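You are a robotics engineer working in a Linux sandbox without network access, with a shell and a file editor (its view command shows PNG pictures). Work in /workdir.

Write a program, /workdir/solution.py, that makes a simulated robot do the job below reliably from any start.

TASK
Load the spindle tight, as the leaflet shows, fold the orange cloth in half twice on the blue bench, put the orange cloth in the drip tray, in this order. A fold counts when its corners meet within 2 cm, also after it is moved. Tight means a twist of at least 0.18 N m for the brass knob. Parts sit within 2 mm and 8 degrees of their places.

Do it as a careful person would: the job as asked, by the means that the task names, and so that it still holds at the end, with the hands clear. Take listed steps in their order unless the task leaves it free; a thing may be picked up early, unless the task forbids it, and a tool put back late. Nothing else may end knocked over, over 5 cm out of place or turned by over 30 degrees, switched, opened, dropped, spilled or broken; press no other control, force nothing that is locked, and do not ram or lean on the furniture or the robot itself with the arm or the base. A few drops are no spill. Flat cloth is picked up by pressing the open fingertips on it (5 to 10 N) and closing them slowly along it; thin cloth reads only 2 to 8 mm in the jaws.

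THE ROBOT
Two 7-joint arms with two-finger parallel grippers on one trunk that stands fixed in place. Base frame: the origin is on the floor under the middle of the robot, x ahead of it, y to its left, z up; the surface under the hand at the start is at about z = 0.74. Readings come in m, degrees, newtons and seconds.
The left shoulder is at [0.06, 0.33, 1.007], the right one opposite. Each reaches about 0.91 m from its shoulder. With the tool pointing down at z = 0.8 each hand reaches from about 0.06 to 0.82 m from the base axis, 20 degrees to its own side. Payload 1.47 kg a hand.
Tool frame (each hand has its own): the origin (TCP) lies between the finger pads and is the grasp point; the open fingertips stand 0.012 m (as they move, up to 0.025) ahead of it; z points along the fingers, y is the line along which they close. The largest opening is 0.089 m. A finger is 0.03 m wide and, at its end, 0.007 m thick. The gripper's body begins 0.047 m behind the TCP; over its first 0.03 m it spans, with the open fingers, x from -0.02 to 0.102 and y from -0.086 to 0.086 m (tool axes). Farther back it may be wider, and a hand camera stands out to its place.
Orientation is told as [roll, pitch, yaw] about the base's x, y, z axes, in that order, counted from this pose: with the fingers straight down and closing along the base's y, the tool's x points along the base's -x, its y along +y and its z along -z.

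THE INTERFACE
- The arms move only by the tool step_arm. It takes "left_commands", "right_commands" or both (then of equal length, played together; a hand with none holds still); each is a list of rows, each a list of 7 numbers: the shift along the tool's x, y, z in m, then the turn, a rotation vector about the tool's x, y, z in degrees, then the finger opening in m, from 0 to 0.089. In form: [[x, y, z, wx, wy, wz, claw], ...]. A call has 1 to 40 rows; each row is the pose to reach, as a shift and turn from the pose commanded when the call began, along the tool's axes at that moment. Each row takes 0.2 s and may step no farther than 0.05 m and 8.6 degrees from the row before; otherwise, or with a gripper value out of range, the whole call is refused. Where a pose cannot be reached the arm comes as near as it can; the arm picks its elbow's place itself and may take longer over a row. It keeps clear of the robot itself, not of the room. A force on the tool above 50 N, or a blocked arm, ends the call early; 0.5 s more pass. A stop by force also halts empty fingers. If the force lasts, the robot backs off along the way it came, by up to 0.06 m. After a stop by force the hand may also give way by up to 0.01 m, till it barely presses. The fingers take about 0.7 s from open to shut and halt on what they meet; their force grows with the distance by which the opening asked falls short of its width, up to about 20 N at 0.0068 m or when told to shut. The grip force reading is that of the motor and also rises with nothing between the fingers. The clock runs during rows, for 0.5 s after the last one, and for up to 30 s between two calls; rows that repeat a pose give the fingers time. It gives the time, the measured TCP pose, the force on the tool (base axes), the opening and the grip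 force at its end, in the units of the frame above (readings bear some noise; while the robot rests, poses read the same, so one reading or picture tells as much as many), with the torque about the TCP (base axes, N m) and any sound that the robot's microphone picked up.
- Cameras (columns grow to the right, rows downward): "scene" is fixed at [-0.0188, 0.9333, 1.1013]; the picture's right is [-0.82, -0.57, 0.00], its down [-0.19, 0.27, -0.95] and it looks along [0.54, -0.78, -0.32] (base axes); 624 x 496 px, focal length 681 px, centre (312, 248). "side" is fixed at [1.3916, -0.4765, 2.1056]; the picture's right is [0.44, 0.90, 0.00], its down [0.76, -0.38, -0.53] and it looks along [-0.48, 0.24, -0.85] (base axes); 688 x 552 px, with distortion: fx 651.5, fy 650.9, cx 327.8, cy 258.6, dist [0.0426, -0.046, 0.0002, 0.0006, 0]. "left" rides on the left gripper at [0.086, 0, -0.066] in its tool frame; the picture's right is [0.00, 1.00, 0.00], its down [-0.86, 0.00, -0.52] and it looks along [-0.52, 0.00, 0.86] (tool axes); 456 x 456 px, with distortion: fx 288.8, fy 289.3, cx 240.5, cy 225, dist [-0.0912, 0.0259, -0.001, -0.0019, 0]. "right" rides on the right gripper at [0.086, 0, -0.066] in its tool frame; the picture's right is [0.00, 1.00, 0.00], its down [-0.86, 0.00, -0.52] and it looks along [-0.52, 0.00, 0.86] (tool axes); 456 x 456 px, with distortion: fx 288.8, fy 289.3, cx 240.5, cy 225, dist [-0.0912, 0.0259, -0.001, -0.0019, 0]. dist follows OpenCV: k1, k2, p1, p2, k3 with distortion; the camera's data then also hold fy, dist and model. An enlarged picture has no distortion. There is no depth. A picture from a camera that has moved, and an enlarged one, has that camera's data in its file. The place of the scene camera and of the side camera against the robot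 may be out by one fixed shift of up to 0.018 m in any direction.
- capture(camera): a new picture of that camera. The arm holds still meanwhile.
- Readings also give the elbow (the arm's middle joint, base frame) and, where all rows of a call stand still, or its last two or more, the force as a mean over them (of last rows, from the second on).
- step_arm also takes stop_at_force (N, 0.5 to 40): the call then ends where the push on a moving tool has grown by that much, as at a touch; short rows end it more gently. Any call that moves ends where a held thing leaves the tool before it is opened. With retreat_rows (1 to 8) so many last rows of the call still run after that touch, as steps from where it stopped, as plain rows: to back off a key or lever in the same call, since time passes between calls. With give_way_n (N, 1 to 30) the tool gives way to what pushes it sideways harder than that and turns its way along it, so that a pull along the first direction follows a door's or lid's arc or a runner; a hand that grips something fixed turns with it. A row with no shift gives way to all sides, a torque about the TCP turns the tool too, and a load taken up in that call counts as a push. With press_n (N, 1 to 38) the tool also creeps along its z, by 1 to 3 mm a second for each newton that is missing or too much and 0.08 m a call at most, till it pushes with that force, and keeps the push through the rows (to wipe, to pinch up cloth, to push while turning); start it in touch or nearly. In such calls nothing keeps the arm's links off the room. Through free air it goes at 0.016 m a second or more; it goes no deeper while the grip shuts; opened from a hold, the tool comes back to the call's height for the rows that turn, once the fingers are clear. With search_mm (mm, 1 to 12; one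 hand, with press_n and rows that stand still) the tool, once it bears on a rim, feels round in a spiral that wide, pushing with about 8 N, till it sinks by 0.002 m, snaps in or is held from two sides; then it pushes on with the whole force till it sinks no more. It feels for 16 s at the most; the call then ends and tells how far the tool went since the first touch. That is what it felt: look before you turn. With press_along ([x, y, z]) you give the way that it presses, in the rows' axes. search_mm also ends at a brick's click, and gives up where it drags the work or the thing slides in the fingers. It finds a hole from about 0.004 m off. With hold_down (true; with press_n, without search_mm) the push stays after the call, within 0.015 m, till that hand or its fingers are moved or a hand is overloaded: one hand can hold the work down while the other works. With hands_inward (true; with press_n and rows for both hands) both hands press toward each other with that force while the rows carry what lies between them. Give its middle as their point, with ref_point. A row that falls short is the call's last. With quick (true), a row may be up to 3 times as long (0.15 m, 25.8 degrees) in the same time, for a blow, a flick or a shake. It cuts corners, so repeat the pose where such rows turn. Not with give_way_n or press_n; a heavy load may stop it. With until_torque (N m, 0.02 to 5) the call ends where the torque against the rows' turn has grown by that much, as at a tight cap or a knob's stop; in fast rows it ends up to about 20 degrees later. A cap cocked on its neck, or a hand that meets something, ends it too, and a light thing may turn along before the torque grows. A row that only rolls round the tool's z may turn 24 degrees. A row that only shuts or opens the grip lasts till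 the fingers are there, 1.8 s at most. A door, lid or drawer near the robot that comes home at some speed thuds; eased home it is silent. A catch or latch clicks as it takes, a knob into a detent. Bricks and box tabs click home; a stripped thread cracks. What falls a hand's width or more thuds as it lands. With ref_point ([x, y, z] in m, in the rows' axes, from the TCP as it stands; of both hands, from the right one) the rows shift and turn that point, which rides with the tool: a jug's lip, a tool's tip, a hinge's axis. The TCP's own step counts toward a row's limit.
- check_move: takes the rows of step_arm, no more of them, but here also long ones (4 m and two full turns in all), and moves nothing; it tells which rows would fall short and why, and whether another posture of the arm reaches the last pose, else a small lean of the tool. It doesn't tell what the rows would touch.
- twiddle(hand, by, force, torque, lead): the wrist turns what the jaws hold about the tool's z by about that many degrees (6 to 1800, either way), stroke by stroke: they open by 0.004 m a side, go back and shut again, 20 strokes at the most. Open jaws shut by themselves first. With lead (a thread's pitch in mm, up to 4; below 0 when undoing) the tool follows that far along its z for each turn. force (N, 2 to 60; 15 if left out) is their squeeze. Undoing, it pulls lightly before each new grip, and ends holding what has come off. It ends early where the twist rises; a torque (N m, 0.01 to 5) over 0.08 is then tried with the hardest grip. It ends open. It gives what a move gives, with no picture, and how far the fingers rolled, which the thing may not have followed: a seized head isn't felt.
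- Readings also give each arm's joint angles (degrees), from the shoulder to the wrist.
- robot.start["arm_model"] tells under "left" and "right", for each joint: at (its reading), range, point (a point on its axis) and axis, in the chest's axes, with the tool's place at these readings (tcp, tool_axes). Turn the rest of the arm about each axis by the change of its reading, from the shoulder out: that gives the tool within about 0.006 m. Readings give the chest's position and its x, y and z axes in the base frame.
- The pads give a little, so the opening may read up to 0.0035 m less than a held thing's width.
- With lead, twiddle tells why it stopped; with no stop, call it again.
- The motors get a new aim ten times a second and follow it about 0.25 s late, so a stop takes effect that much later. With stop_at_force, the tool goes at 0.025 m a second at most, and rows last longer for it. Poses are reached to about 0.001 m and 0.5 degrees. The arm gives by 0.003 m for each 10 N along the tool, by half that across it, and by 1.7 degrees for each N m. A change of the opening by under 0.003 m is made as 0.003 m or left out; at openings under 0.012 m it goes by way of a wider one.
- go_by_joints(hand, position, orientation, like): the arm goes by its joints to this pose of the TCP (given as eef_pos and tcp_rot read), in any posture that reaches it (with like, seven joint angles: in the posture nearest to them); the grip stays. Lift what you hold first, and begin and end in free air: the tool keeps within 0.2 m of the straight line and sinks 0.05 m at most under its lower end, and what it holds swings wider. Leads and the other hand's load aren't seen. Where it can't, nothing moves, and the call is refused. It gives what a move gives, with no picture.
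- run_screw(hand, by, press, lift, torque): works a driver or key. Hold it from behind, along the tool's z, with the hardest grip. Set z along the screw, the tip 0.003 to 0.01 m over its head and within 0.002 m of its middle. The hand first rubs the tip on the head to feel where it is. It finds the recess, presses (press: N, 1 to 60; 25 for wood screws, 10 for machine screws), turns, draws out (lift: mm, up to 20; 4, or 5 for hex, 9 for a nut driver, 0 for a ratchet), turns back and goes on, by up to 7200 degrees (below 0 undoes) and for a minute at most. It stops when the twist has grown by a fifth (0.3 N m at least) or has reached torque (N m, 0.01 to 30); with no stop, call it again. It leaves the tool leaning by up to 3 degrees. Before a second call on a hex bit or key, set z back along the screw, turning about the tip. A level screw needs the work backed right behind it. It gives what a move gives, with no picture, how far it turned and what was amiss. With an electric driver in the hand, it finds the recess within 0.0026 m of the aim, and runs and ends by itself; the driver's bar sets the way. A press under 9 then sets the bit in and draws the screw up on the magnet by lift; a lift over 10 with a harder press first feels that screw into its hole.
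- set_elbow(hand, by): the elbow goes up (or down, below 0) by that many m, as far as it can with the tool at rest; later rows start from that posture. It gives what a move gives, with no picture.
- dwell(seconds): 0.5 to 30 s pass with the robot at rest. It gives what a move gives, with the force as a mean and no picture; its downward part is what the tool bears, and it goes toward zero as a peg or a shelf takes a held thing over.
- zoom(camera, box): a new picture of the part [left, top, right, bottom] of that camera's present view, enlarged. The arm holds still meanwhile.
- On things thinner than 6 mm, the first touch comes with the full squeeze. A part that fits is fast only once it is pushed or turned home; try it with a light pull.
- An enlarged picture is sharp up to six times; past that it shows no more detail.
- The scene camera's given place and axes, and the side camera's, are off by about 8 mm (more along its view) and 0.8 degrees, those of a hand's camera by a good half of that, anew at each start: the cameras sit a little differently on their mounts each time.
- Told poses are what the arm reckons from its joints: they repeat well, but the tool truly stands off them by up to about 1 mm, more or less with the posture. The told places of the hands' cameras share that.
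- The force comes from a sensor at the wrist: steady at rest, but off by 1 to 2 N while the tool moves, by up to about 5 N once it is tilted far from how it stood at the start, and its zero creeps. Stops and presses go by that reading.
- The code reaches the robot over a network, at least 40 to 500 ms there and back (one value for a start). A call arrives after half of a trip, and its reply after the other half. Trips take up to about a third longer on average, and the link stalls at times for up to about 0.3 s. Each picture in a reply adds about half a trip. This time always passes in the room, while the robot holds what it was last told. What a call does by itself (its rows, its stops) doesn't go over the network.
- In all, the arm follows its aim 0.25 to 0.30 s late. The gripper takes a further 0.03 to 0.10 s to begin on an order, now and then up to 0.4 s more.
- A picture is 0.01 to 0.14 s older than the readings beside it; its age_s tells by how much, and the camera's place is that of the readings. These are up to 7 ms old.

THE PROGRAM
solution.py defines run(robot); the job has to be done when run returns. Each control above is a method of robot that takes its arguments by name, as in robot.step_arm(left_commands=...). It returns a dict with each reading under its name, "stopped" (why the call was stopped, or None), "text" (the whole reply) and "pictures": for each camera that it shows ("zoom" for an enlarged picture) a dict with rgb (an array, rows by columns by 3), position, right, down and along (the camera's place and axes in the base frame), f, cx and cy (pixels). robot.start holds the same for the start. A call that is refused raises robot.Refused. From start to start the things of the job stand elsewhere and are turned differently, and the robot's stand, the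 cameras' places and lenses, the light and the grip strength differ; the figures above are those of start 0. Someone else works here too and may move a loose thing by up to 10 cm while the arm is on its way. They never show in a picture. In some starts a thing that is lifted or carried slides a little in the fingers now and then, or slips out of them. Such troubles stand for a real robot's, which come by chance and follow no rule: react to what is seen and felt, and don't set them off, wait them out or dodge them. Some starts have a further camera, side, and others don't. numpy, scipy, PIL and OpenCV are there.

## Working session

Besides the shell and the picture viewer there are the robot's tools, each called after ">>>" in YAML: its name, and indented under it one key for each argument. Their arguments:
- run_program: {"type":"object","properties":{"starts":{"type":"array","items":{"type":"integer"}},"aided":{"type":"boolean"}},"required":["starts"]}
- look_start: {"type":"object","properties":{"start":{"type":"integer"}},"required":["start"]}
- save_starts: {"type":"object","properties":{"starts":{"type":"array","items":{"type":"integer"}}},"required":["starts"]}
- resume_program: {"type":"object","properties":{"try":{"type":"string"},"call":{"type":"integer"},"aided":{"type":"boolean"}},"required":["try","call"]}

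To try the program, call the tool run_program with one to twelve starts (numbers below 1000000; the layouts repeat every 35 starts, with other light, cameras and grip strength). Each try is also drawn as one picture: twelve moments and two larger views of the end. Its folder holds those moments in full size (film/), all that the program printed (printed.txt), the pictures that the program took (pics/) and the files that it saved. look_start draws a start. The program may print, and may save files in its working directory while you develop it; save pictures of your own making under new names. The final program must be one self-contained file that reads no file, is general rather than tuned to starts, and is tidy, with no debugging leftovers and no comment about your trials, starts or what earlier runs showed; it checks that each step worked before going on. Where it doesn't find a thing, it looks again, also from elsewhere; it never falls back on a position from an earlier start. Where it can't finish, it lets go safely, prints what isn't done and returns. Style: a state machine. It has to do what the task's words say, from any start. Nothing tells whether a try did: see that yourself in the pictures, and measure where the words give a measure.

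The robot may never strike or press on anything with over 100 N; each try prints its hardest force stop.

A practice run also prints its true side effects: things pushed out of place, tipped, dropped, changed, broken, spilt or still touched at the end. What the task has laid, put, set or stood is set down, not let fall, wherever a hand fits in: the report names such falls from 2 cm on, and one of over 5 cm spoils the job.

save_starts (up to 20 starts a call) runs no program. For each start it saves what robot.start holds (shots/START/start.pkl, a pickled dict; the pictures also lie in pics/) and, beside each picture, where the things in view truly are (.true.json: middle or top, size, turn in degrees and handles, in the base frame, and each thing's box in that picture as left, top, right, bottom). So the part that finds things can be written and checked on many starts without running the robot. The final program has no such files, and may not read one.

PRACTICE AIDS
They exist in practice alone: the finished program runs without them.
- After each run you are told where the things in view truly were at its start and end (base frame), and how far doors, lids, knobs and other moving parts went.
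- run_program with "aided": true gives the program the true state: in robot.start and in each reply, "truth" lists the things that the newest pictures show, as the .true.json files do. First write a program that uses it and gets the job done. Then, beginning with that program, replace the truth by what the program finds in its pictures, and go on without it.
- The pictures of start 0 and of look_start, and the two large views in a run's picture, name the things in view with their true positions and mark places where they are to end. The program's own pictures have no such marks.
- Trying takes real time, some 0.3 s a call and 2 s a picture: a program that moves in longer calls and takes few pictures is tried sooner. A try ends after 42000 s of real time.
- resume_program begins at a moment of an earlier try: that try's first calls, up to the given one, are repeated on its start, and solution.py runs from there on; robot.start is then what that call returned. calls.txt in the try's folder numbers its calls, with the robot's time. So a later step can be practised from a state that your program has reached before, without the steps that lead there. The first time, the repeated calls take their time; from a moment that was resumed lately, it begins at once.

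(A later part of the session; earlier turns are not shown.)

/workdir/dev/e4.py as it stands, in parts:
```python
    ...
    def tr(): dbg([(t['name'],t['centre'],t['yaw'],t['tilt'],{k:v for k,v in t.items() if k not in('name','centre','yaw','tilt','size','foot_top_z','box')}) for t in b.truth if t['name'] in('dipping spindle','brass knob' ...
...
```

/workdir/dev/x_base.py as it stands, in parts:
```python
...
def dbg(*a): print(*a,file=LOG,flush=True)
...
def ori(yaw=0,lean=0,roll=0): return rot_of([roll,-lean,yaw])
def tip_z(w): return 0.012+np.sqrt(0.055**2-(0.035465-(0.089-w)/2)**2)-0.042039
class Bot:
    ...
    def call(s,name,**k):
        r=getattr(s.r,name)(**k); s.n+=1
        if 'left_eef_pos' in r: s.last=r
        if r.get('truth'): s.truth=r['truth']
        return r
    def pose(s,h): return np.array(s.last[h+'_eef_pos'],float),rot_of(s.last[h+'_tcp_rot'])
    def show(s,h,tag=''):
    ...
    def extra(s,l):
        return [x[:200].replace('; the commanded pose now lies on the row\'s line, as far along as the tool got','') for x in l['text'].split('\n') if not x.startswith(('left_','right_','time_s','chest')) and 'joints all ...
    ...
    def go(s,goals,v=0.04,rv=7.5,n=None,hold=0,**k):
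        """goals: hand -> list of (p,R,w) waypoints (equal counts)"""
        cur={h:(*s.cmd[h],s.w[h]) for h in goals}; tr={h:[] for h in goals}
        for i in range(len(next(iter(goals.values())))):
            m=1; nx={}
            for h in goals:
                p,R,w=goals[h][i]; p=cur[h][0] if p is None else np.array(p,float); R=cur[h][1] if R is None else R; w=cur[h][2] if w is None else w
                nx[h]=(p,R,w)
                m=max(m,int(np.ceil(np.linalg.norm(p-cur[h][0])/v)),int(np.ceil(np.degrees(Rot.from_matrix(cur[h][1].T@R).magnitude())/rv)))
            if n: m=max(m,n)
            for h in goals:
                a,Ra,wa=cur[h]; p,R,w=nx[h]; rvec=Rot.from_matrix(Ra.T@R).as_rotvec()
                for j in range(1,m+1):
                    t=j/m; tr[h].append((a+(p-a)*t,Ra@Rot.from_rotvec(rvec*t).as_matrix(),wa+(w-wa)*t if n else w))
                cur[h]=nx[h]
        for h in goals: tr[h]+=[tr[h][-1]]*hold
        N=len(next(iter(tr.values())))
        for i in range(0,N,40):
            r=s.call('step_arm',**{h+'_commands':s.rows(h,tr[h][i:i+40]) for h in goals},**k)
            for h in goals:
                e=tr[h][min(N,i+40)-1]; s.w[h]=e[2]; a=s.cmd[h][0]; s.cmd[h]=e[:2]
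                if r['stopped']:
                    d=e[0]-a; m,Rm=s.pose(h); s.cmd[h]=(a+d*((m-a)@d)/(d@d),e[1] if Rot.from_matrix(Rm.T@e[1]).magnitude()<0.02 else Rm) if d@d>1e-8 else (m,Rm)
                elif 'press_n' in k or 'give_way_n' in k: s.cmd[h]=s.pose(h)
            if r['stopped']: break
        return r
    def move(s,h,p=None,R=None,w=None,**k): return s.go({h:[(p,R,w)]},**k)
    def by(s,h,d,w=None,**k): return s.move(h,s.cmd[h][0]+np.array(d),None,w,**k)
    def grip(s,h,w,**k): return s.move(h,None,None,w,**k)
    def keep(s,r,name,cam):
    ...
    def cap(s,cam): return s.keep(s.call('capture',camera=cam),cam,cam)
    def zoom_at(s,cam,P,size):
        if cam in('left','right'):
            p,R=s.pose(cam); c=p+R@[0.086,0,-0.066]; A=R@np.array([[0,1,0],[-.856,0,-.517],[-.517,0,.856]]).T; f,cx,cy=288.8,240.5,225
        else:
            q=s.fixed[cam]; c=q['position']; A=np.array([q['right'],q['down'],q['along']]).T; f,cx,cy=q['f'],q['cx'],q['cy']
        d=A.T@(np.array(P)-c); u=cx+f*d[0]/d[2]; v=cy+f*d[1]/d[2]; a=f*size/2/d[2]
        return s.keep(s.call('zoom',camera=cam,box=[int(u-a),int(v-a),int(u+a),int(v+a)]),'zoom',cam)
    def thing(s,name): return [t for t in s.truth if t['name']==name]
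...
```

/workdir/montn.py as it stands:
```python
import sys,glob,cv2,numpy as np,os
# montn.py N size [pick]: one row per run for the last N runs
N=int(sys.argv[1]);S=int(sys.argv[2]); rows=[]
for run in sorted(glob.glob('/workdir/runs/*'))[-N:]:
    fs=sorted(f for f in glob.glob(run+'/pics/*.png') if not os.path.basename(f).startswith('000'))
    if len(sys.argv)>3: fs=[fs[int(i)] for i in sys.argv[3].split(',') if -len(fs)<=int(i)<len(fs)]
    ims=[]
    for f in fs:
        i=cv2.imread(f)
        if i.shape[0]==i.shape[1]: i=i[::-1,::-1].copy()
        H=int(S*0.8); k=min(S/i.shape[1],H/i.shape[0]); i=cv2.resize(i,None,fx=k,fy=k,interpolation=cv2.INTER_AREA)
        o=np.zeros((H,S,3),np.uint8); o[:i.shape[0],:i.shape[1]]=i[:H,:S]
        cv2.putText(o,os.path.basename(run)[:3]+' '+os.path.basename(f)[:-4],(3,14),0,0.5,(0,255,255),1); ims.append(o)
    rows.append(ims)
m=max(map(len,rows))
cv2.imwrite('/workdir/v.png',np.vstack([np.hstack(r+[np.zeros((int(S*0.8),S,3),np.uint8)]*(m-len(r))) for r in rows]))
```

View /workdir/v.png

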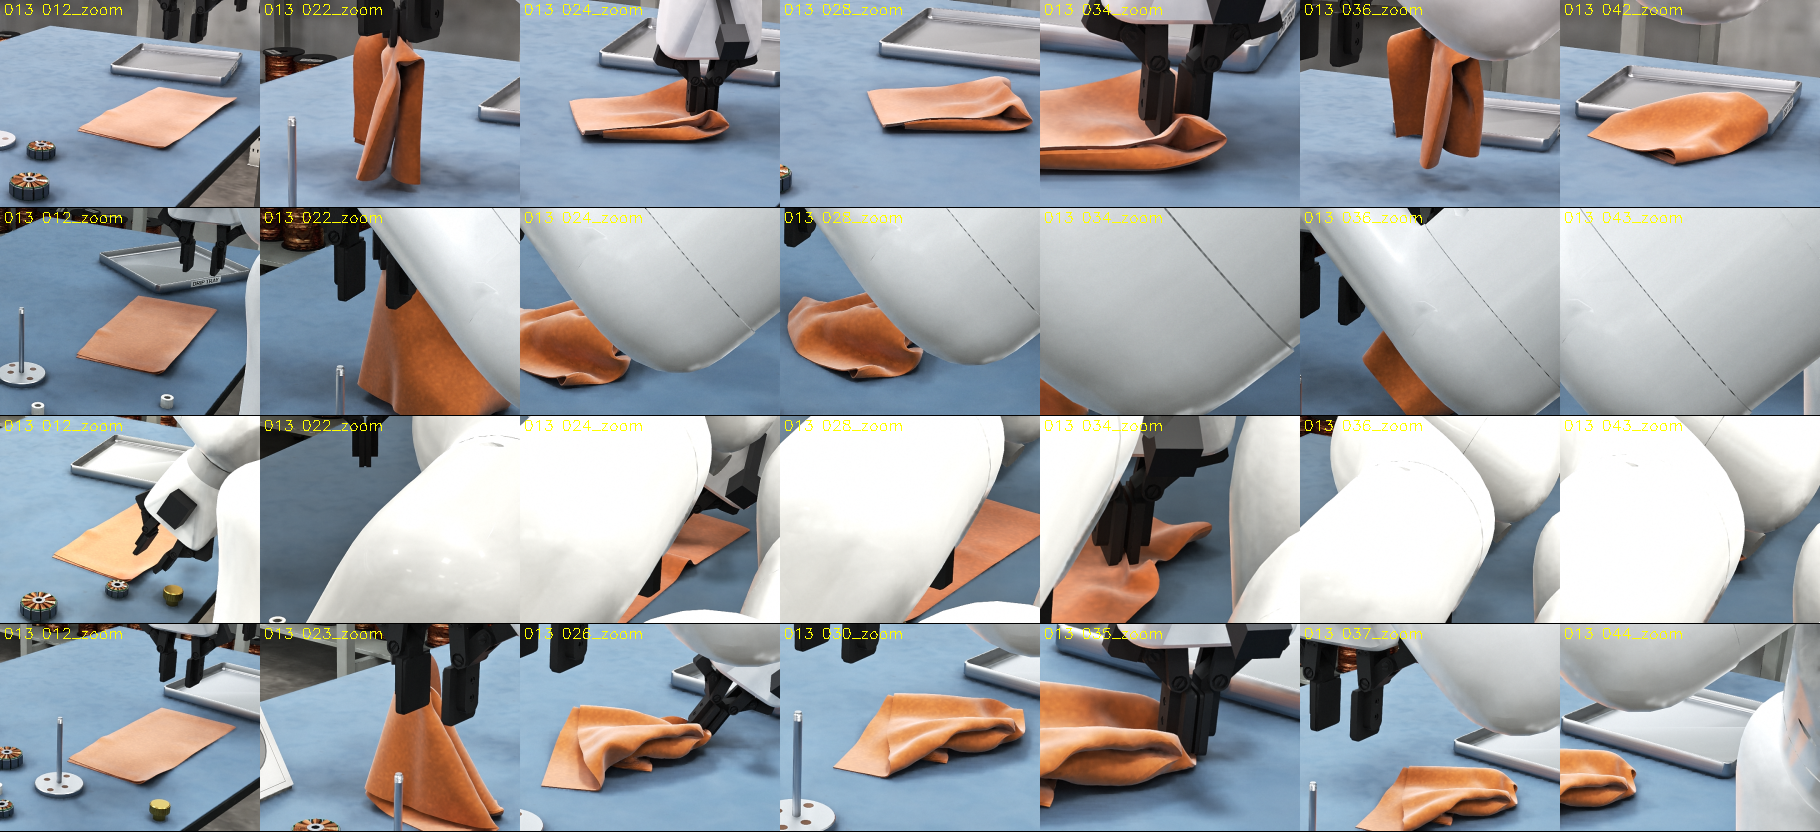

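```bash
cd /workdir; tail -12 runs/013_start0/calls.txt | cut -c1-250; sed -n 4,14p runs/013_start6/calls.txt | cut -c1-250
```

```text
21 46.6 s zoom
22 48.3 s step_arm
23 50.3 s step_arm
24 59.0 s step_arm
25 59.0 s zoom
26 61.9 s step_arm
27 62.0 s zoom
28 64.8 s step_arm
29 65.8 s step_arm
30 67.3 s step_arm
31 68.8 s step_arm
32 68.9 s zoom
4 17.1 s step_arm
5 18.9 s step_arm
6 23.6 s step_arm
7 26.0 s step_arm
8 27.6 s step_arm
9 27.7 s zoom
10 31.4 s step_arm
11 32.6 s step_arm
12 34.7 s step_arm
13 38.1 s step_arm
14 40.8 s step_arm
```

View /workdir/runs/013_start0/film.png

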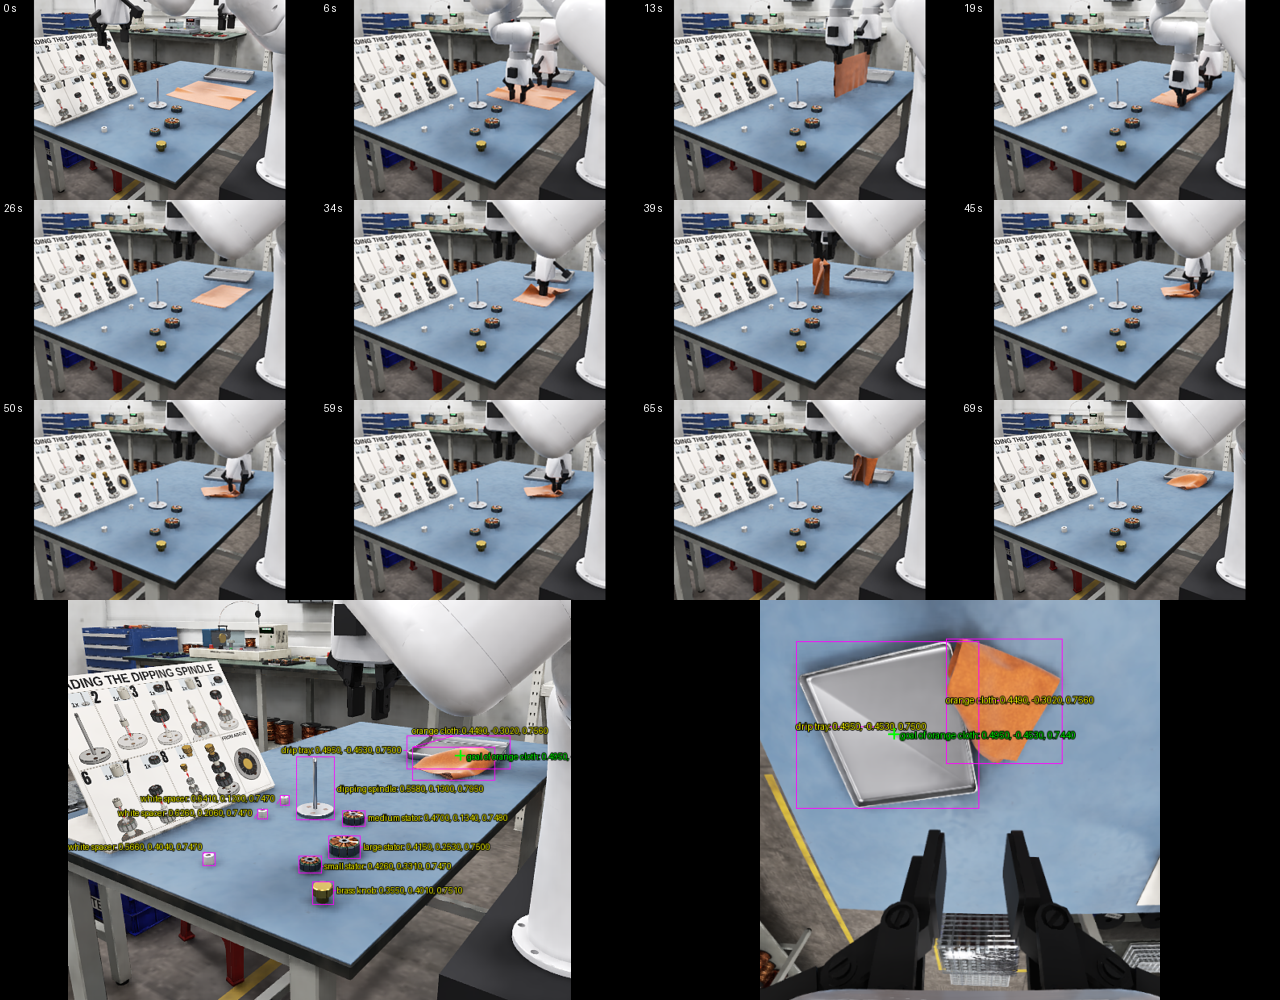

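```bash
cd /workdir; for s in 28 6; do cat runs/012_start$s/dbg.txt | cut -c1-170; done; python3 - <<'E'
import cv2,numpy as np
fs=['runs/013_start0/pics/022_zoom.png','runs/013_start0/pics/028_zoom.png','runs/013_start0/pics/036_zoom.png','runs/012_start1/pics/021_zoom.png']
cv2.imwrite('v.png',np.hstack([cv2.resize(cv2.imread(f),(480,420)) for f in fs]))
E
```

```text
{'W': 0.06, 'off': 0.0}
[3]  t14.4 p[0.4136, 0.0301, 0.7662] e[0. 0. 0.] r[-0.1, 0.0, 94.9] F[-0.6, -0.8, 7.6] T[0.05, 0.02, 0.02] w0.0039 g3.9  []
[3]  t14.4 p[0.4391, -0.2215, 0.7665] e[0. 0. 0.] r[0.4, 0.0, -85.3] F[-1.3, 0.2, 7.0] T[-0.05, 0.04, -0.01] w0.0039 g10.2  []
    hang [[0.447, 0.057, 0.772], [0.476, -0.237, 0.772], [0.479, -0.236, 0.772], [0.454, 0.052, 0.773]] 0.905 0.08
    laid [[0.413, 0.058, 0.741], [0.445, -0.237, 0.741], [0.447, -0.237, 0.743], [0.415, 0.052, 0.743]] 0.761 0.45
    done [[0.408, 0.058, 0.741], [0.442, -0.238, 0.741], [0.444, -0.237, 0.743], [0.41, 0.053, 0.743]] 0.755 0.47
[14]  t37.3 p[0.3667, -0.0948, 0.7668] e[0. 0. 0.] r[0.0, 0.3, 4.8] F[-1.9, 0.4, 10.3] T[-0.02, 0.01, 0.02] w0.0039 g28.2  []
    hang [[0.424, -0.084, 0.779], [0.422, -0.111, 0.781], [0.427, -0.117, 0.786], [0.421, -0.073, 0.788]] 0.928 0.08
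    done2 [[0.427, -0.098, 0.741], [0.425, -0.107, 0.741], [0.43, -0.105, 0.742], [0.424, -0.074, 0.741]] 0.783 0.22
{'W': 0.04, 'off': 0.005}
[3]  t11.1 p[0.4364, 0.0536, 0.7665] e[0. 0. 0.] r[-0.3, -0.1, 84.1] F[-0.1, 0.2, 1.0] T[0.0, 0.01, -0.01] w0.0027 g10.3  ['stopped in row 11 (right hand): the held thing
[3]  t11.1 p[0.4143, -0.1978, 0.7665] e[0. 0. 0.] r[0.1, 0.1, -95.6] F[-0.3, -0.2, 0.9] T[-0.01, 0.01, -0.01] w0.0036 g0.6  ['stopped in row 11 (right hand): the held thi
    hang [[0.46, 0.074, 0.762], [0.442, -0.219, 0.761], [0.445, -0.222, 0.761], [0.469, 0.067, 0.762]] 0.909 0.09
    laid [[0.456, 0.079, 0.741], [0.433, -0.218, 0.741], [0.436, -0.217, 0.742], [0.458, 0.073, 0.742]] 0.761 0.49
    done [[0.455, 0.079, 0.741], [0.434, -0.217, 0.741], [0.437, -0.217, 0.742], [0.456, 0.073, 0.742]] 0.75 0.52
[14]  t39.4 p[0.3881, -0.0626, 0.7669] e[0. 0. 0.] r[0.4, -0.6, -5.7] F[-0.5, 0.3, 9.0] T[-0.02, 0.01, -0.03] w0.0048 g6.7  []
    hang [[0.429, -0.061, 0.758], [0.445, -0.071, 0.768], [0.45, -0.083, 0.771], [0.429, -0.043, 0.769]] 0.918 0.08
    done2 [[0.427, -0.096, 0.741], [0.445, -0.094, 0.741], [0.449, -0.093, 0.742], [0.424, -0.032, 0.741]] 0.769 0.27
```

View /workdir/v.png

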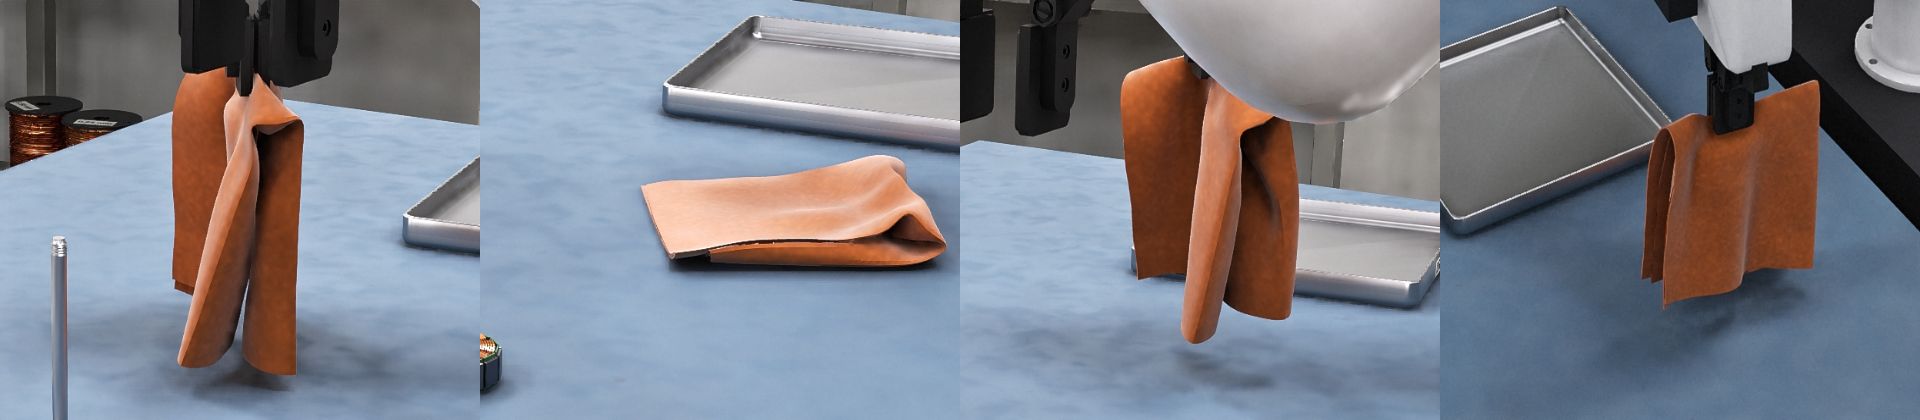

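```bash
cd /workdir; python3 - <<'E'
s=open('dev/x_base.py').read()
s=s.replace("        if r.get('truth'): s.truth=r['truth']\n","        if r.get('truth'): s.truth=r['truth']\n        if r.get('stopped'): dbg('   !',s.n,str(r['stopped'])[:110])\n")
s=s.replace("            if r['stopped']: break\n        return r","            if r['stopped']: break\n        for h in goals:\n            e=np.linalg.norm(s.pose(h)[0]-s.cmd[h][0]); a=np.degrees(Rot.from_matrix(s.pose(h)[1].T@s.cmd[h][1]).magnitude())\n            if e>0.008 or a>3: dbg('   OFF',s.n,h,round(e,3),round(a),s.last[h+'_joint angles'],s.extra(s.last)); raise SystemExit\n        return r")
open('dev/x_base.py','w').write(s)
E
cat > dev/cl.py <<'E'
Z=np.array([0,0,1.]); at=lambda p,z:np.array([p[0],p[1],z]); L,Rr='left','right'
def tcp(P,R,w=0):
    "TCP for which the lowest fingertip corner is at P"
    lean=-R[2,0]; c=0.012*np.sign(lean) if abs(lean)>0.1 else 0
    return P-R@[c,0,tip_z(w)]
def lay(b,ends,d,hang,roll,floor=0.74,extra=0.05,cb=None):
    travel=hang+extra; k=np.cross(Z,d); tr={h:[] for h in ends}
    for h,(e,R) in ends.items():
        for s,z,r in [(-travel-0.02,hang+0.02,0),(-0.035,0.02,1),(0,0.008+0.006*roll/35,1)]:
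            Q=Rot.from_rotvec(k*np.radians(roll*r)).as_matrix()@R; tr[h].append((tcp(at(e+d*s,floor+z),Q),Q,0))
    b.go({h:tr[h][:1] for h in tr},v=0.02,rv=6,hold=2)
    if cb: cb('pre')
    b.go({h:tr[h][1:] for h in tr},v=0.015)
    if cb: cb('laid')
    b.go({h:[(b.cmd[h][0]+d*0.01,None,0.02),(b.cmd[h][0]+d*0.03+Z*0.003,None,0.02)] for h in tr},n=3)
    b.go({h:[(at(b.cmd[h][0],0.93),ends[h][1],0.03)] for h in tr})
def pinch(b,P,O,W,press,n=12):
    b.go({h:[(tcp(at(P[h],0.90),O[h],W),O[h],W)] for h in P}); b.go({h:[(tcp(at(P[h],0.752),O[h],W),O[h],W)] for h in P})
    b.go({h:[(None,None,W)] for h in P},hold=6,press_n=press)
    if b.go({h:[(None,None,0.0)] for h in P},n=n,hold=2,press_n=press)['stopped']: b.go({h:[(None,None,0.0)] for h in P},hold=2)
    dbg('pinch',[(b.last[h+'_gripper_width'],b.last[h+'_grip_force']) for h in P])
def cl(b,tag='',P=(0.45,-0.13,0.78),size=0.45,cam='scene'):
    b.zoom_at(cam,P,size); c=b.thing('orange cloth')[0]; C=np.array(c['own_corners']); Q=np.round((C-b.O)@b.F*1000).astype(int)
    dbg('   ',tag,Q.tolist(),c['top_z'],c['lies_open'],'spread',round(np.linalg.norm(C[:,None]-C,axis=2).max()*1000)); return C
def fold1(b):
    c=b.thing('orange cloth')[0]
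    C=np.array(c['own_corners']); C=C[np.argsort(np.mod(np.arctan2(*(C-C.mean(0))[:,1::-1].T)-np.pi/2,2*np.pi))] # nl, nr, fr, fl
    ex=(C[2]-C[1]+C[3]-C[0]); ex[2]=0; ex/=np.linalg.norm(ex); ey=np.array([-ex[1],ex[0],0]); yaw=np.degrees(np.arctan2(ex[1],ex[0]))
    P={L:(C[0]+C[3])/2-ey*0.016,Rr:(C[1]+C[2])/2+ey*0.016}; O={L:ori(yaw+90),Rr:ori(yaw-90)}; M=C.mean(0)
    b.O=at(M,0.74); b.F=np.array([ex,ey,Z]).T
    pinch(b,P,O,0.04,7)
    P={L:M+ey*(0.147-0.016),Rr:M-ey*(0.147-0.016)}
    b.go({h:[(at(P[h],0.92),O[h],0)] for h in P},v=0.02)
    s=np.clip(0.41-M[0],-0.13,-0.03)
    lay(b,{h:(P[h]+ex*s,O[h]) for h in P},-ex,0.138,0,extra=0.02)
    return cl(b,'done',P=at(M,0.75),size=0.35),M,ex,ey,yaw
E
cat > dev/e10.py <<'E'
VAR={(0.455,-0.135):dict(W=0.04,lean=18,press=7,roll=0),(0.503,0.008):dict(W=0.055,lean=18,press=7,roll=0),(0.573,-0.084):dict(W=0.04,lean=18,press=12,roll=20),(0.542,-0.066):dict(W=0.055,lean=18,press=4,roll=20)}
def run(robot):
    b=Bot(robot); b.fixed=robot.start['pictures']
    c=b.thing('orange cloth')[0]; V=VAR[min(VAR,key=lambda k:np.hypot(k[0]-c['centre'][0],k[1]-c['centre'][1]))]; dbg(V)
    try:
        C2,M,ex,ey,yaw=fold1(b); E=C2.mean(0)
        P={L:E-ex*0.138,Rr:E-ex*0.008}; O={L:ori(yaw,V['lean']),Rr:ori(yaw-180,V['lean'])}
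        b.go({L:[(tcp(at(P[L]+ey*0.13,0.92),O[L]),O[L],None)],Rr:[(tcp(at(P[Rr]-ey*0.13,0.92),O[Rr]),O[Rr],None)]})
        pinch(b,P,O,V['W'],V['press']); m=E-ex*0.07; cl(b,'pinched',at(m,0.76),0.3)
        b.go({h:[(tcp(at(P[h],0.90),O[h]),O[h],0)] for h in P},v=0.02)
        lay(b,{h:(P[h]-ey*0.08,O[h]) for h in P},-ey,0.13,V['roll'],extra=0.03,cb=lambda t:(cl(b,t,P=at(m+ey*0.05,0.8),size=0.3),t=='pre' and b.cap(Rr)))
        cl(b,'done2',P=at(m,0.75),size=0.25); b.cap(Rr)
    except SystemExit: pass
E
cat > mk <<'E'
#!/bin/bash
cd /workdir; f=""; for a in "$@"; do f="$f dev/$a.py"; done; cat dev/x_base.py $f > solution.py; python3 -m py_compile solution.py
E
./mk cl e10
```

```text
(no output)
```

>>> run_program:
  starts: [0,5,2,7]
  aided: true

```text
start 0: the program ran to its end; ended at 29 s after 13 calls; force stops 0; side effects: none; picture: runs/014_start0/film.png
truly, at the start (base frame, m): dipping spindle middle [0.558, 0.13, 0.795], turned -176.0 degrees; white spacer middle [0.641, 0.12, 0.747], turned -160.0 degrees; large stator middle [0.415, 0.253, 0.75], turned 59.0 degrees; white spacer middle [0.626, 0.206, 0.747], turned 55.0 degrees; medium stator middle [0.47, 0.134, 0.748], turned 82.0 degrees; white spacer middle [0.566, 0.404, 0.747], turned -103.0 degrees; small stator middle [0.426, 0.331, 0.747], turned -12.0 degrees; brass knob middle [0.355, 0.401, 0.751], turned -77.0 degrees; orange cloth middle [0.455, -0.135, 0.741], its own corners [[0.314, 0.017, 0.741], [0.299, -0.271, 0.741], [0.596, -0.287, 0.741], [0.608, -0.003, 0.741]], 100% lying open; blue bench top [0.6, -0.1, 0.74], turned -90.0 degrees; drip tray top [0.495, -0.453, 0.744], turned -82.0 degrees; leaflet middle [0.816, 0.261, 0.873], turned -89.0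 degrees; drip tray middle [0.495, -0.453, 0.75], turned -82.0 degrees
truly, at the end (base frame, m): dipping spindle middle [0.558, 0.13, 0.795], turned -176.0 degrees; white spacer middle [0.641, 0.12, 0.747], turned -160.0 degrees; large stator middle [0.415, 0.253, 0.75], turned 59.0 degrees; white spacer middle [0.626, 0.206, 0.747], turned 55.0 degrees; medium stator middle [0.47, 0.134, 0.748], turned 82.0 degrees; white spacer middle [0.566, 0.404, 0.747], turned -103.0 degrees; small stator middle [0.426, 0.331, 0.747], turned -12.0 degrees; brass knob middle [0.355, 0.401, 0.751], turned -77.0 degrees; orange cloth middle [0.47, -0.135, 0.742], its own corners [[0.546, 0.011, 0.741], [0.529, -0.287, 0.741], [0.532, -0.286, 0.742], [0.546, 0.004, 0.743]], 52% lying open; blue bench top [0.6, -0.1, 0.74], turned -90.0 degrees; drip tray top [0.495, -0.453, 0.744], turned -82.0 degrees; drip tray middle [0.495, -0.453, 0.75], turned -82.0 degrees

start 5: the program ran to its end; ended at 2 s after 1 calls; force stops 0; side effects: none; picture: runs/014_start5/film.png
truly, at the start (base frame, m): dipping spindle middle [0.577, 0.259, 0.795], turned 7.0 degrees; white spacer middle [0.473, 0.278, 0.747], turned 150.0 degrees; large stator middle [0.429, 0.468, 0.75], turned 31.0 degrees; white spacer middle [0.363, 0.306, 0.747], turned -1.0 degrees; medium stator middle [0.432, 0.383, 0.748], turned 133.0 degrees; white spacer middle [0.358, 0.399, 0.747], turned -119.0 degrees; small stator middle [0.407, 0.241, 0.747], turned -174.0 degrees; brass knob middle [0.492, 0.223, 0.751], turned 26.0 degrees; orange cloth middle [0.503, 0.008, 0.741], its own corners [[0.334, 0.128, 0.741], [0.379, -0.157, 0.741], [0.673, -0.111, 0.741], [0.625,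 0.168, 0.741]], 100% lying open; blue bench top [0.6, 0.05, 0.74], turned -90.0 degrees; drip tray top [0.492, -0.326, 0.744], turned -83.0 degrees; drip tray middle [0.492, -0.326, 0.75], turned -83.0 degrees; leaflet middle [0.758, 0.318, 0.873], turned -94.0 degrees
truly, at the end (base frame, m): dipping spindle middle [0.577, 0.259, 0.795], turned 7.0 degrees; white spacer middle [0.473, 0.278, 0.747], turned 150.0 degrees; large stator middle [0.429, 0.468, 0.75], turned 31.0 degrees; white spacer middle [0.363, 0.306, 0.747], turned -1.0 degrees; medium stator middle [0.432, 0.383, 0.748], turned 133.0 degrees; white spacer middle [0.358, 0.399, 0.747], turned -119.0 degrees; small stator middle [0.407, 0.241, 0.747], turned -174.0 degrees; brass knob middle [0.492, 0.223, 0.751], turned 26.0 degrees; orange cloth middle [0.503, 0.008, 0.741], its own corners [[0.334, 0.128, 0.741], [0.379, -0.157, 0.741], [0.673, -0.111, 0.741], [0.625, 0.168, 0.741]], 100% lying open; blue bench top [0.6, 0.05, 0.74], turned -90.0 degrees; drip tray top [0.492, -0.326, 0.744], turned -83.0 degrees; drip tray middle [0.492, -0.326, 0.75], turned -83.0 degrees; leaflet middle [0.758, 0.318, 0.873], turned -94.0 degrees

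start 2: the program ran to its end; ended at 34 s after 12 calls; force stops 0; side effects: none; picture: runs/014_start2/film.png
truly, at the start (base frame, m): dipping spindle middle [0.548, 0.15, 0.795], turned 102.0 degrees; white spacer middle [0.549, 0.277, 0.747], turned -178.0 degrees; large stator middle [0.662, 0.201, 0.75], turned -27.0 degrees; white spacer middle [0.702, 0.383, 0.747], turned 164.0 degrees; medium stator middle [0.458, 0.221, 0.748], turned -178.0 degrees; white spacer middle [0.545, 0.374, 0.747], turned 70.0 degrees; small stator middle [0.347, 0.154, 0.747], turned 149.0 degrees; brass knob middle [0.451, 0.156, 0.751], turned 81.0 degrees; orange cloth middle [0.573, -0.084, 0.741], its own corners [[0.421, 0.057, 0.741], [0.428, -0.232, 0.741], [0.725, -0.225, 0.741], [0.716, 0.059, 0.741]], 100% lying open; blue bench top [0.65, -0.05, 0.74], turned -90.0 degrees; drip tray top [0.621, -0.349, 0.744], turned -91.0 degrees; leaflet middle [0.862, 0.226, 0.873], turned -92.0 degrees; drip tray middle [0.621, -0.349, 0.75], turned -91.0 degrees
truly, at the end (base frame, m): dipping spindle middle [0.548, 0.15, 0.795], turned 102.0 degrees; white spacer middle [0.549, 0.277, 0.747], turned -178.0 degrees; large stator middle [0.662, 0.201, 0.75], turned -27.0 degrees; white spacer middle [0.702, 0.383, 0.747], turned 164.0 degrees; medium stator middle [0.458, 0.221, 0.748], turned -178.0 degrees; white spacer middle [0.545, 0.374, 0.747], turned 70.0 degrees; small stator middle [0.347, 0.154, 0.747], turned 149.0 degrees; brass knob middle [0.451, 0.156, 0.751], turned 81.0 degrees; orange cloth middle [0.499, -0.08, 0.741], its own corners [[0.558, 0.074, 0.741], [0.574, -0.224, 0.741], [0.575, -0.224, 0.743], [0.559, 0.067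, 0.743]], 52% lying open; blue bench top [0.65, -0.05, 0.74], turned -90.0 degrees; drip tray top [0.621, -0.349, 0.744], turned -91.0 degrees; drip tray middle [0.621, -0.349, 0.75], turned -91.0 degrees

start 7: the program ran to its end; ended at 67 s after 26 calls; force stops 0; side effects: none; picture: runs/014_start7/film.png
truly, at the start (base frame, m): dipping spindle middle [0.499, 0.163, 0.795], turned -7.0 degrees; white spacer middle [0.421, 0.426, 0.747], turned -90.0 degrees; large stator middle [0.613, 0.157, 0.75], turned -47.0 degrees; white spacer middle [0.367, 0.436, 0.747], turned -107.0 degrees; medium stator middle [0.432, 0.353, 0.748], turned 52.0 degrees; white spacer middle [0.553, 0.239, 0.747], turned -25.0 degrees; small stator middle [0.504, 0.276, 0.747], turned -84.0 degrees; brass knob middle [0.339, 0.141, 0.751], turned -92.0 degrees; orange cloth middle [0.542, -0.066, 0.741], its own corners [[0.383, 0.067, 0.741], [0.404, -0.221, 0.741], [0.701, -0.199, 0.741], [0.677, 0.083, 0.741]], 100% lying open; blue bench top [0.65, -0.05, 0.74], turned -90.0 degrees; drip tray top [0.496, -0.378, 0.744], turned -91.0 degrees; drip tray middle [0.496, -0.378, 0.75], turned -91.0 degrees; leaflet middle [0.818, 0.284, 0.873], turned -86.0 degrees
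truly, at the end (base frame, m): dipping spindle middle [0.499, 0.163, 0.795], turned -7.0 degrees; white spacer middle [0.421, 0.426, 0.747], turned -90.0 degrees; large stator middle [0.613, 0.157, 0.75], turned -47.0 degrees; white spacer middle [0.367, 0.436, 0.747], turned -107.0 degrees; medium stator middle [0.432, 0.353, 0.748], turned 52.0 degrees; white spacer middle [0.553, 0.239, 0.747], turned -25.0 degrees; small stator middle [0.504, 0.276, 0.747], turned -84.0 degrees; brass knob middle [0.339, 0.141, 0.751], turned -92.0 degrees; orange cloth middle [0.479, -0.115, 0.744], its own corners [[0.544, -0.037, 0.742], [0.561, -0.064, 0.743], [0.563, -0.072, 0.741], [0.54, -0.041, 0.744]], 27% lying open; blue bench top [0.65, -0.05, 0.74], turned -90.0 degrees; drip tray top [0.496, -0.378, 0.744], turned -91.0 degrees; drip tray middle [0.496, -0.378, 0.75], turned -91.0 degrees
```

```bash
cd /workdir; ./dbgs 4 400; python3 montn.py 4 260
```

```text
## 014_start0
{'W': 0.04, 'lean': 18, 'press': 7, 'roll': 0}
pinch [(0.0024, 15.5), (0.0029, 14.7)]
    done [[83, 152, 1], [84, -146, 1], [87, -145, 2], [83, 145, 3]] 0.748 0.52 spread 298
   OFF 13 left 0.059 1 [175.1, -77.9, -88.1, 107.6, -95.4, 90.9, -80.0] ['left hand out of reach, approached as far as the arm can: row 3 (row 3: joint 1 at its end (1 is at the shoulder); short by 0.025 m and 0.0 degrees)']
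## 014_start2
{'W': 0.04, 'lean': 18, 'press': 12, 'roll': 20}
pinch [(0.0026, 25.3), (0.0029, 5.2)]
    done [[-12, 159, 1], [-1, -139, 1], [0, -139, 3], [-11, 152, 3]] 0.749 0.52 spread 298
   OFF 12 left 0.049 0 [151.3, -35.8, -90.5, 119.0, -59.4, 64.8, -92.0] ['left hand out of reach, approached as far as the arm can: row 3 (row 3: the arm would meet the other arm; short by 0.016 m and 0.0 degrees)']
## 014_start5
{'W': 0.055, 'lean': 18, 'press': 7, 'roll': 0}
   OFF 1 left 0.15 50 [-125.7, -109.3, 31.1, 115.4, 84.3, 150.6, 175.2] ['left hand out of reach, approached as far as the arm can: row 8 (row 8: joint 7 at its end (1 is at the shoulder); short by 0.023 m and 7.0 degrees)']
## 014_start7
{'W': 0.055, 'lean': 18, 'press': 4, 'roll': 20}
pinch [(0.0023, 23.8), (0.003, 2.9)]
    done [[-4, 151, 1], [-1, -146, 1], [1, -146, 3], [-2, 144, 3]] 0.748 0.51 spread 297
pinch [(0.0046, 5.2), (0.0133, 23.1)]
    pinched [[-8, 130, 1], [-6, -123, 1], [-5, -123, 3], [-8, 124, 3]] 0.769 0.42 spread 254
    pre [[-14, 113, 15], [-3, 93, 33], [6, 82, 35], [-15, 122, 24]] 0.914 0.07 spread 46
    laid [[-6, 50, 1], [15, 14, 3], [17, 6, 1], [-10, 46, 3]] 0.774 0.25 spread 49
    done2 [[5, 30, 2], [20, 2, 3], [21, -6, 1], [0, 27, 4]] 0.762 0.27 spread 40
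```

View /workdir/v.png

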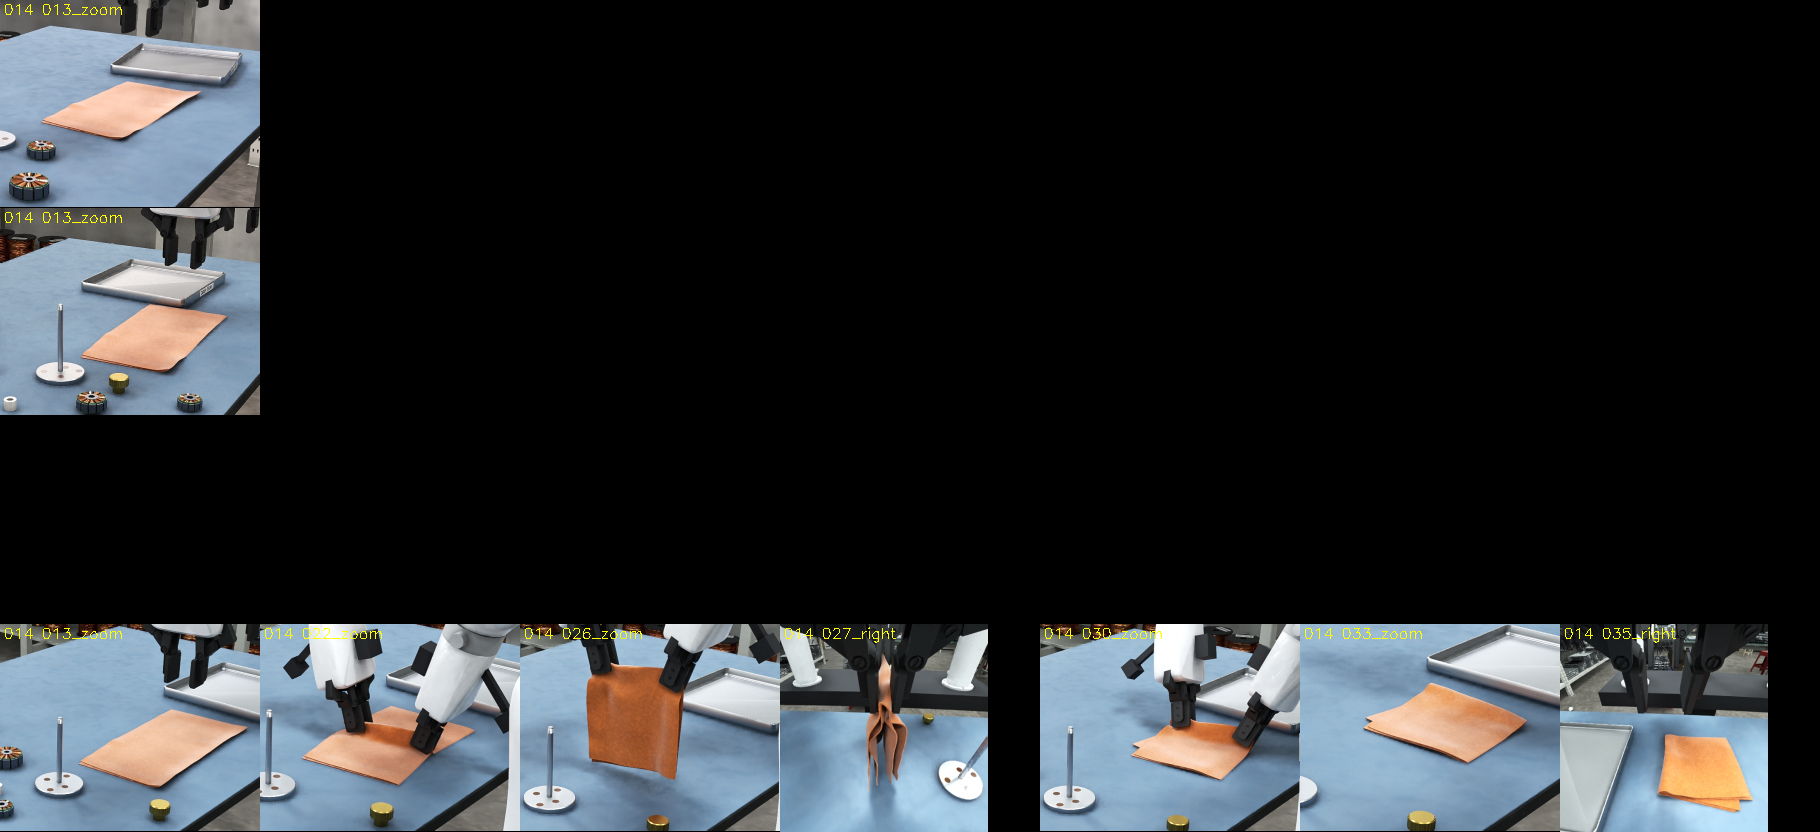

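```bash
cd /workdir; python3 - <<'E'
import pickle,numpy as np
st=pickle.load(open('shots/0/start.pkl','rb'))
print([k for k in st])
for h in ('left','right'):
    print(h)
    m=st['arm_model'][h]
    for k,v in m.items():
        if k=='joints':
            for j in v: print('  ',j)
        else: print('  ',k,v)
for s in range(40):
    st=pickle.load(open(f'shots/{s}/start.pkl','rb'))
    print(s,np.round(st['left_joint angles']).astype(int),np.round(st['right_joint angles']).astype(int),np.round(st['left_eef_pos'],2),np.round(st['right_eef_pos'],2),st['chest position'][2])
E
```

```text
['stopped', 'text', 'time_s', 'left_eef_pos', 'left_tcp_rot', 'left_wrist_force', 'left_wrist_torque', 'left_gripper_width', 'left_grip_force', 'left_joint angles', 'left_elbow', 'right_eef_pos', 'right_tcp_rot', 'right_wrist_force', 'right_wrist_torque', 'right_gripper_width', 'right_grip_force', 'right_joint angles', 'right_elbow', 'chest position', 'chest axes', 'pictures', 'arm_model']
left
   at [116.62, -52.92, -82.18, 95.21, -52.33, 93.04, -144.41]
   range [[-175.0, 175.0], [-116.0, 118.0], [-175.0, 175.0], [-3.0, 181.0], [-175.0, 175.0], [-95.0, 178.0], [-175.0, 175.0]]
   point [[0.06, 0.33, 0.0], [0.06, 0.33, 0.0], [0.1648, 0.539, 0.1766], [0.2093, 0.5118, 0.1823], [0.5213, 0.3646, 0.2479], [0.5213, 0.3646, 0.2479], [0.5832, 0.3204, 0.1509]]
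   axis [[0.0, 0.0, -1.0], [0.894, -0.4481, 0.0], [-0.3575, -0.7132, -0.6029], [0.3893, 0.473, -0.7904], [-0.8129, 0.5799, -0.0533], [0.5808, 0.8141, 0.0], [-0.0002, 0.0001, 1.0]]
   slides [False, False, False, False, False, False, False]
   tcp [0.5832, 0.3204, 0.0011]
   tool_axes [[-1.0, -0.0014, -0.0002], [-0.0014, 1.0, -0.0001], [0.0002, -0.0001, -1.0]]
right
   at [81.8, -26.84, -49.73, 123.24, -20.74, 75.8, -139.35]
   range [[-175.0, 175.0], [-116.0, 118.0], [-175.0, 175.0], [-3.0, 181.0], [-175.0, 175.0], [-95.0, 178.0], [-175.0, 175.0]]
   point [[0.06, -0.33, 0.0], [0.06, -0.33, 0.0], [0.0411, -0.4609, 0.2614], [0.0851, -0.4367, 0.2768], [0.3685, -0.2298, 0.2631], [0.3685, -0.2298, 0.2631], [0.4261, -0.1802, 0.1661]]
   axis [[0.0, 0.0, 1.0], [-0.9898, 0.1426, 0.0], [-0.0644, -0.4468, 0.8923], [-0.5427, 0.7661, 0.3445], [0.7357, 0.6314, -0.245], [-0.651, 0.7591, 0.0013], [-0.0006, 0.0012, -1.0]]
   slides [False, False, False, False, False, False, False]
   tcp [0.4261, -0.18, 0.0163]
   tool_axes [[-1.0, 0.0007, 0.0006], [0.0007, 1.0, 0.0012], [-0.0006, 0.0012, -1.0]]
0 [ 117  -53  -82   95  -52   93 -144] [  82  -27  -50  123  -21   76 -139] [0.58 0.32 1.01] [ 0.43 -0.18  1.02] 1.0069
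1 [  60  -33  -33  121  -17   88 -148] [  83  -21  -50  119  -17   75 -141] [0.39 0.25 1.09] [ 0.44 -0.16  1.03] 1.0069
2 [ 100  -39  -81  108  -39   81 -151] [  84  -26  -48  114  -19   85 -140] [0.54 0.33 1.  ] [ 0.43 -0.18  1.08] 1.0069
3 [  76  -24  -58  120  -21   75 -153] [  84  -19  -52  124  -16   69 -141] [0.47 0.27 1.02] [ 0.44 -0.15  0.99] 1.007
4 [  38  -22  -16  123   -6   78 -156] [ 106  -31  -76  115  -31   75 -139] [0.41 0.21 1.06] [ 0.49 -0.2   1.  ] 1.0072
5 [-70 -34  46 116  24  90 150] [  30    0    4  110    0   70 -146] [0.43 0.37 1.09] [ 0.46 -0.07  1.01] 1.007
6 [  35  -28  -16  123   -7   84 -158] [  29   -6    0  120    0   66 -151] [0.39 0.25 1.08] [ 0.45 -0.11  0.99] 1.0071
7 [  39  -18  -15  125   -5   73 -154] [  42   -8  -13  118   -2   69 -150] [0.42 0.19 1.03] [ 0.45 -0.12  1.01] 1.0072
8 [  65  -22  -41  114  -15   83 -152] [  61  -21  -22  118   -8   82 -138] [0.45 0.23 1.08] [ 0.37 -0.12  1.08] 1.007
9 [  38  -20  -15  118   -5   81 -155] [  82  -29  -48  117  -21   83 -139] [0.42 0.2  1.08] [ 0.42 -0.19  1.07] 1.0071
10 [  93  -27  -68  118  -26   74 -145] [  85  -25  -50  118  -20   80 -139] [0.48 0.23 1.  ] [ 0.43 -0.17  1.05] 1.0067
11 [-66 -38  58 130  33  76 156] [  28    1    6  113    0   66 -146] [0.44 0.3  0.99] [ 0.46 -0.06  0.98] 1.0071
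12 [  39  -19  -15  123   -5   75 -154] [  49  -18  -12  116   -4   83 -142] [0.42 0.19 1.04] [ 0.38 -0.11  1.09] 1.007
13 [-34 -15  24 123   6  71 167] [  15   14   23   81   -6   86 -142] [0.46 0.38 1.01] [ 0.51 -0.03  1.09] 1.007
14 [  60  -21  -46  127  -16   69 -158] [  83  -22  -50  120  -17   75 -141] [0.46 0.28 0.99] [ 0.43 -0.16  1.03] 1.007
15 [ -28   22   45   93  -16   72 -160] [ 115  -38  -88  103  -38   81 -145] [0.61 0.24 0.99] [ 0.56 -0.27  1.  ] 1.0068
16 [  60  -29  -33  119  -15   87 -148] [  30   -6    0  114    0   71 -150] [0.4  0.23 1.09] [ 0.45 -0.11  1.02] 1.0068
17 [  36  -25  -15  120   -6   84 -157] [  49  -17  -11  118   -3   79 -141] [0.4  0.23 1.09] [ 0.38 -0.1   1.07] 1.0068
18 [  77  -20  -60  118  -18   73 -156] [  83  -18  -50  115  -14   78 -142] [0.49 0.26 1.02] [ 0.44 -0.14  1.05] 1.0069
19 [  36  -25  -16  123   -7   81 -157] [  51  -17  -13  114   -4   82 -141] [0.4  0.23 1.07] [ 0.38 -0.1   1.09] 1.0069
20 [  39  -16  -15  126   -4   70 -154] [  84  -18  -52  123  -15   69 -142] [0.43 0.18 1.01] [ 0.44 -0.15  1.  ] 1.007
21 [  39  -14  -14  124   -4   70 -153] [  85  -24  -51  116  -18   80 -140] [0.43 0.17 1.01] [ 0.43 -0.16  1.06] 1.007
22 [  71  -22  -58  115  -19   78 -161] [  38  -11    1  113    0   78 -141] [0.49 0.31 1.04] [ 0.39 -0.06  1.06] 1.0068
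23 [  70  -28  -48  120  -21   80 -150] [  51  -17  -13  115   -4   81 -140] [0.44 0.26 1.05] [ 0.38 -0.1   1.08] 1.0072
24 [  40  -11  -13  124   -3   67 -152] [  80  -32  -46  118  -23   86 -139] [0.44 0.15 1.  ] [ 0.41 -0.21  1.07] 1.007
25 [  84  -42  -46  119  -29   92 -135] [  37  -12    1  111    0   81 -142] [0.4  0.23 1.09] [ 0.39 -0.07  1.08] 1.0069
26 [  39  -15  -14  116   -4   78 -153] [  83  -18  -51  121  -15   71 -142] [0.43 0.17 1.06] [ 0.44 -0.15  1.01] 1.0068
27 [  71  -29  -55  119  -24   80 -155] [  36   -7   -7  117   -1   69 -150] [0.46 0.31 1.04] [ 0.45 -0.12  1.01] 1.0069
28 [  83  -44  -46  121  -30   92 -135] [  26   -2    6  116    0   66 -149] [0.4  0.24 1.08] [ 0.45 -0.09  0.98] 1.0067
29 [  59  -35  -32  122  -18   89 -148] [  13   20   26   82   -9   79 -141] [0.38 0.26 1.09] [ 0.53 -0.01  1.03] 1.007
30 [  54  -39  -30  125  -18   90 -150] [  84  -16  -52  122  -14   68 -142] [0.37 0.28 1.09] [ 0.44 -0.14  0.99] 1.0069
31 [  79  -46  -42  122  -29   95 -136] [  26   -5    4  115    0   70 -150] [0.38 0.26 1.09] [ 0.45 -0.1   1.01] 1.0069
32 [ -92   47  113  119  -43   85 -146] [  25    6   12  106   -1   69 -142] [0.48 0.34 1.  ] [ 0.46 -0.03  1.  ] 1.007
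33 [  42  -21  -33  130  -12   68 -165] [  38   -7    4  106    0   82 -139] [0.44 0.3  0.99] [ 0.39 -0.04  1.08] 1.0071
34 [  34  -30  -16  125   -8   84 -159] [  83  -17  -52  121  -14   70 -142] [0.38 0.26 1.08] [ 0.44 -0.14  1.01] 1.0069
35 [ 106  -42  -82  108  -42   82 -146] [  84  -25  -50  116  -19   82 -140] [0.54 0.31 0.99] [ 0.43 -0.17  1.06] 1.0071
36 [  35  -30  -17  128   -8   81 -159] [  83  -18  -51  119  -14   73 -142] [0.39 0.26 1.06] [ 0.44 -0.14  1.02] 1.0071
37 [  39  -16  -15  121   -4   75 -154] [  36   -7   -8  120   -1   67 -151] [0.43 0.18 1.04] [ 0.45 -0.12  0.99] 1.0071
38 [  82  -45  -46  125  -31   90 -134] [  48  -17  -10  117   -3   79 -141] [0.39 0.24 1.06] [ 0.38 -0.1   1.07] 1.0069
39 [  40  -11  -13  116   -2   74 -152] [  78  -36  -47  128  -26   79 -138] [0.44 0.14 1.04] [ 0.41 -0.22  1.02] 1.007
```

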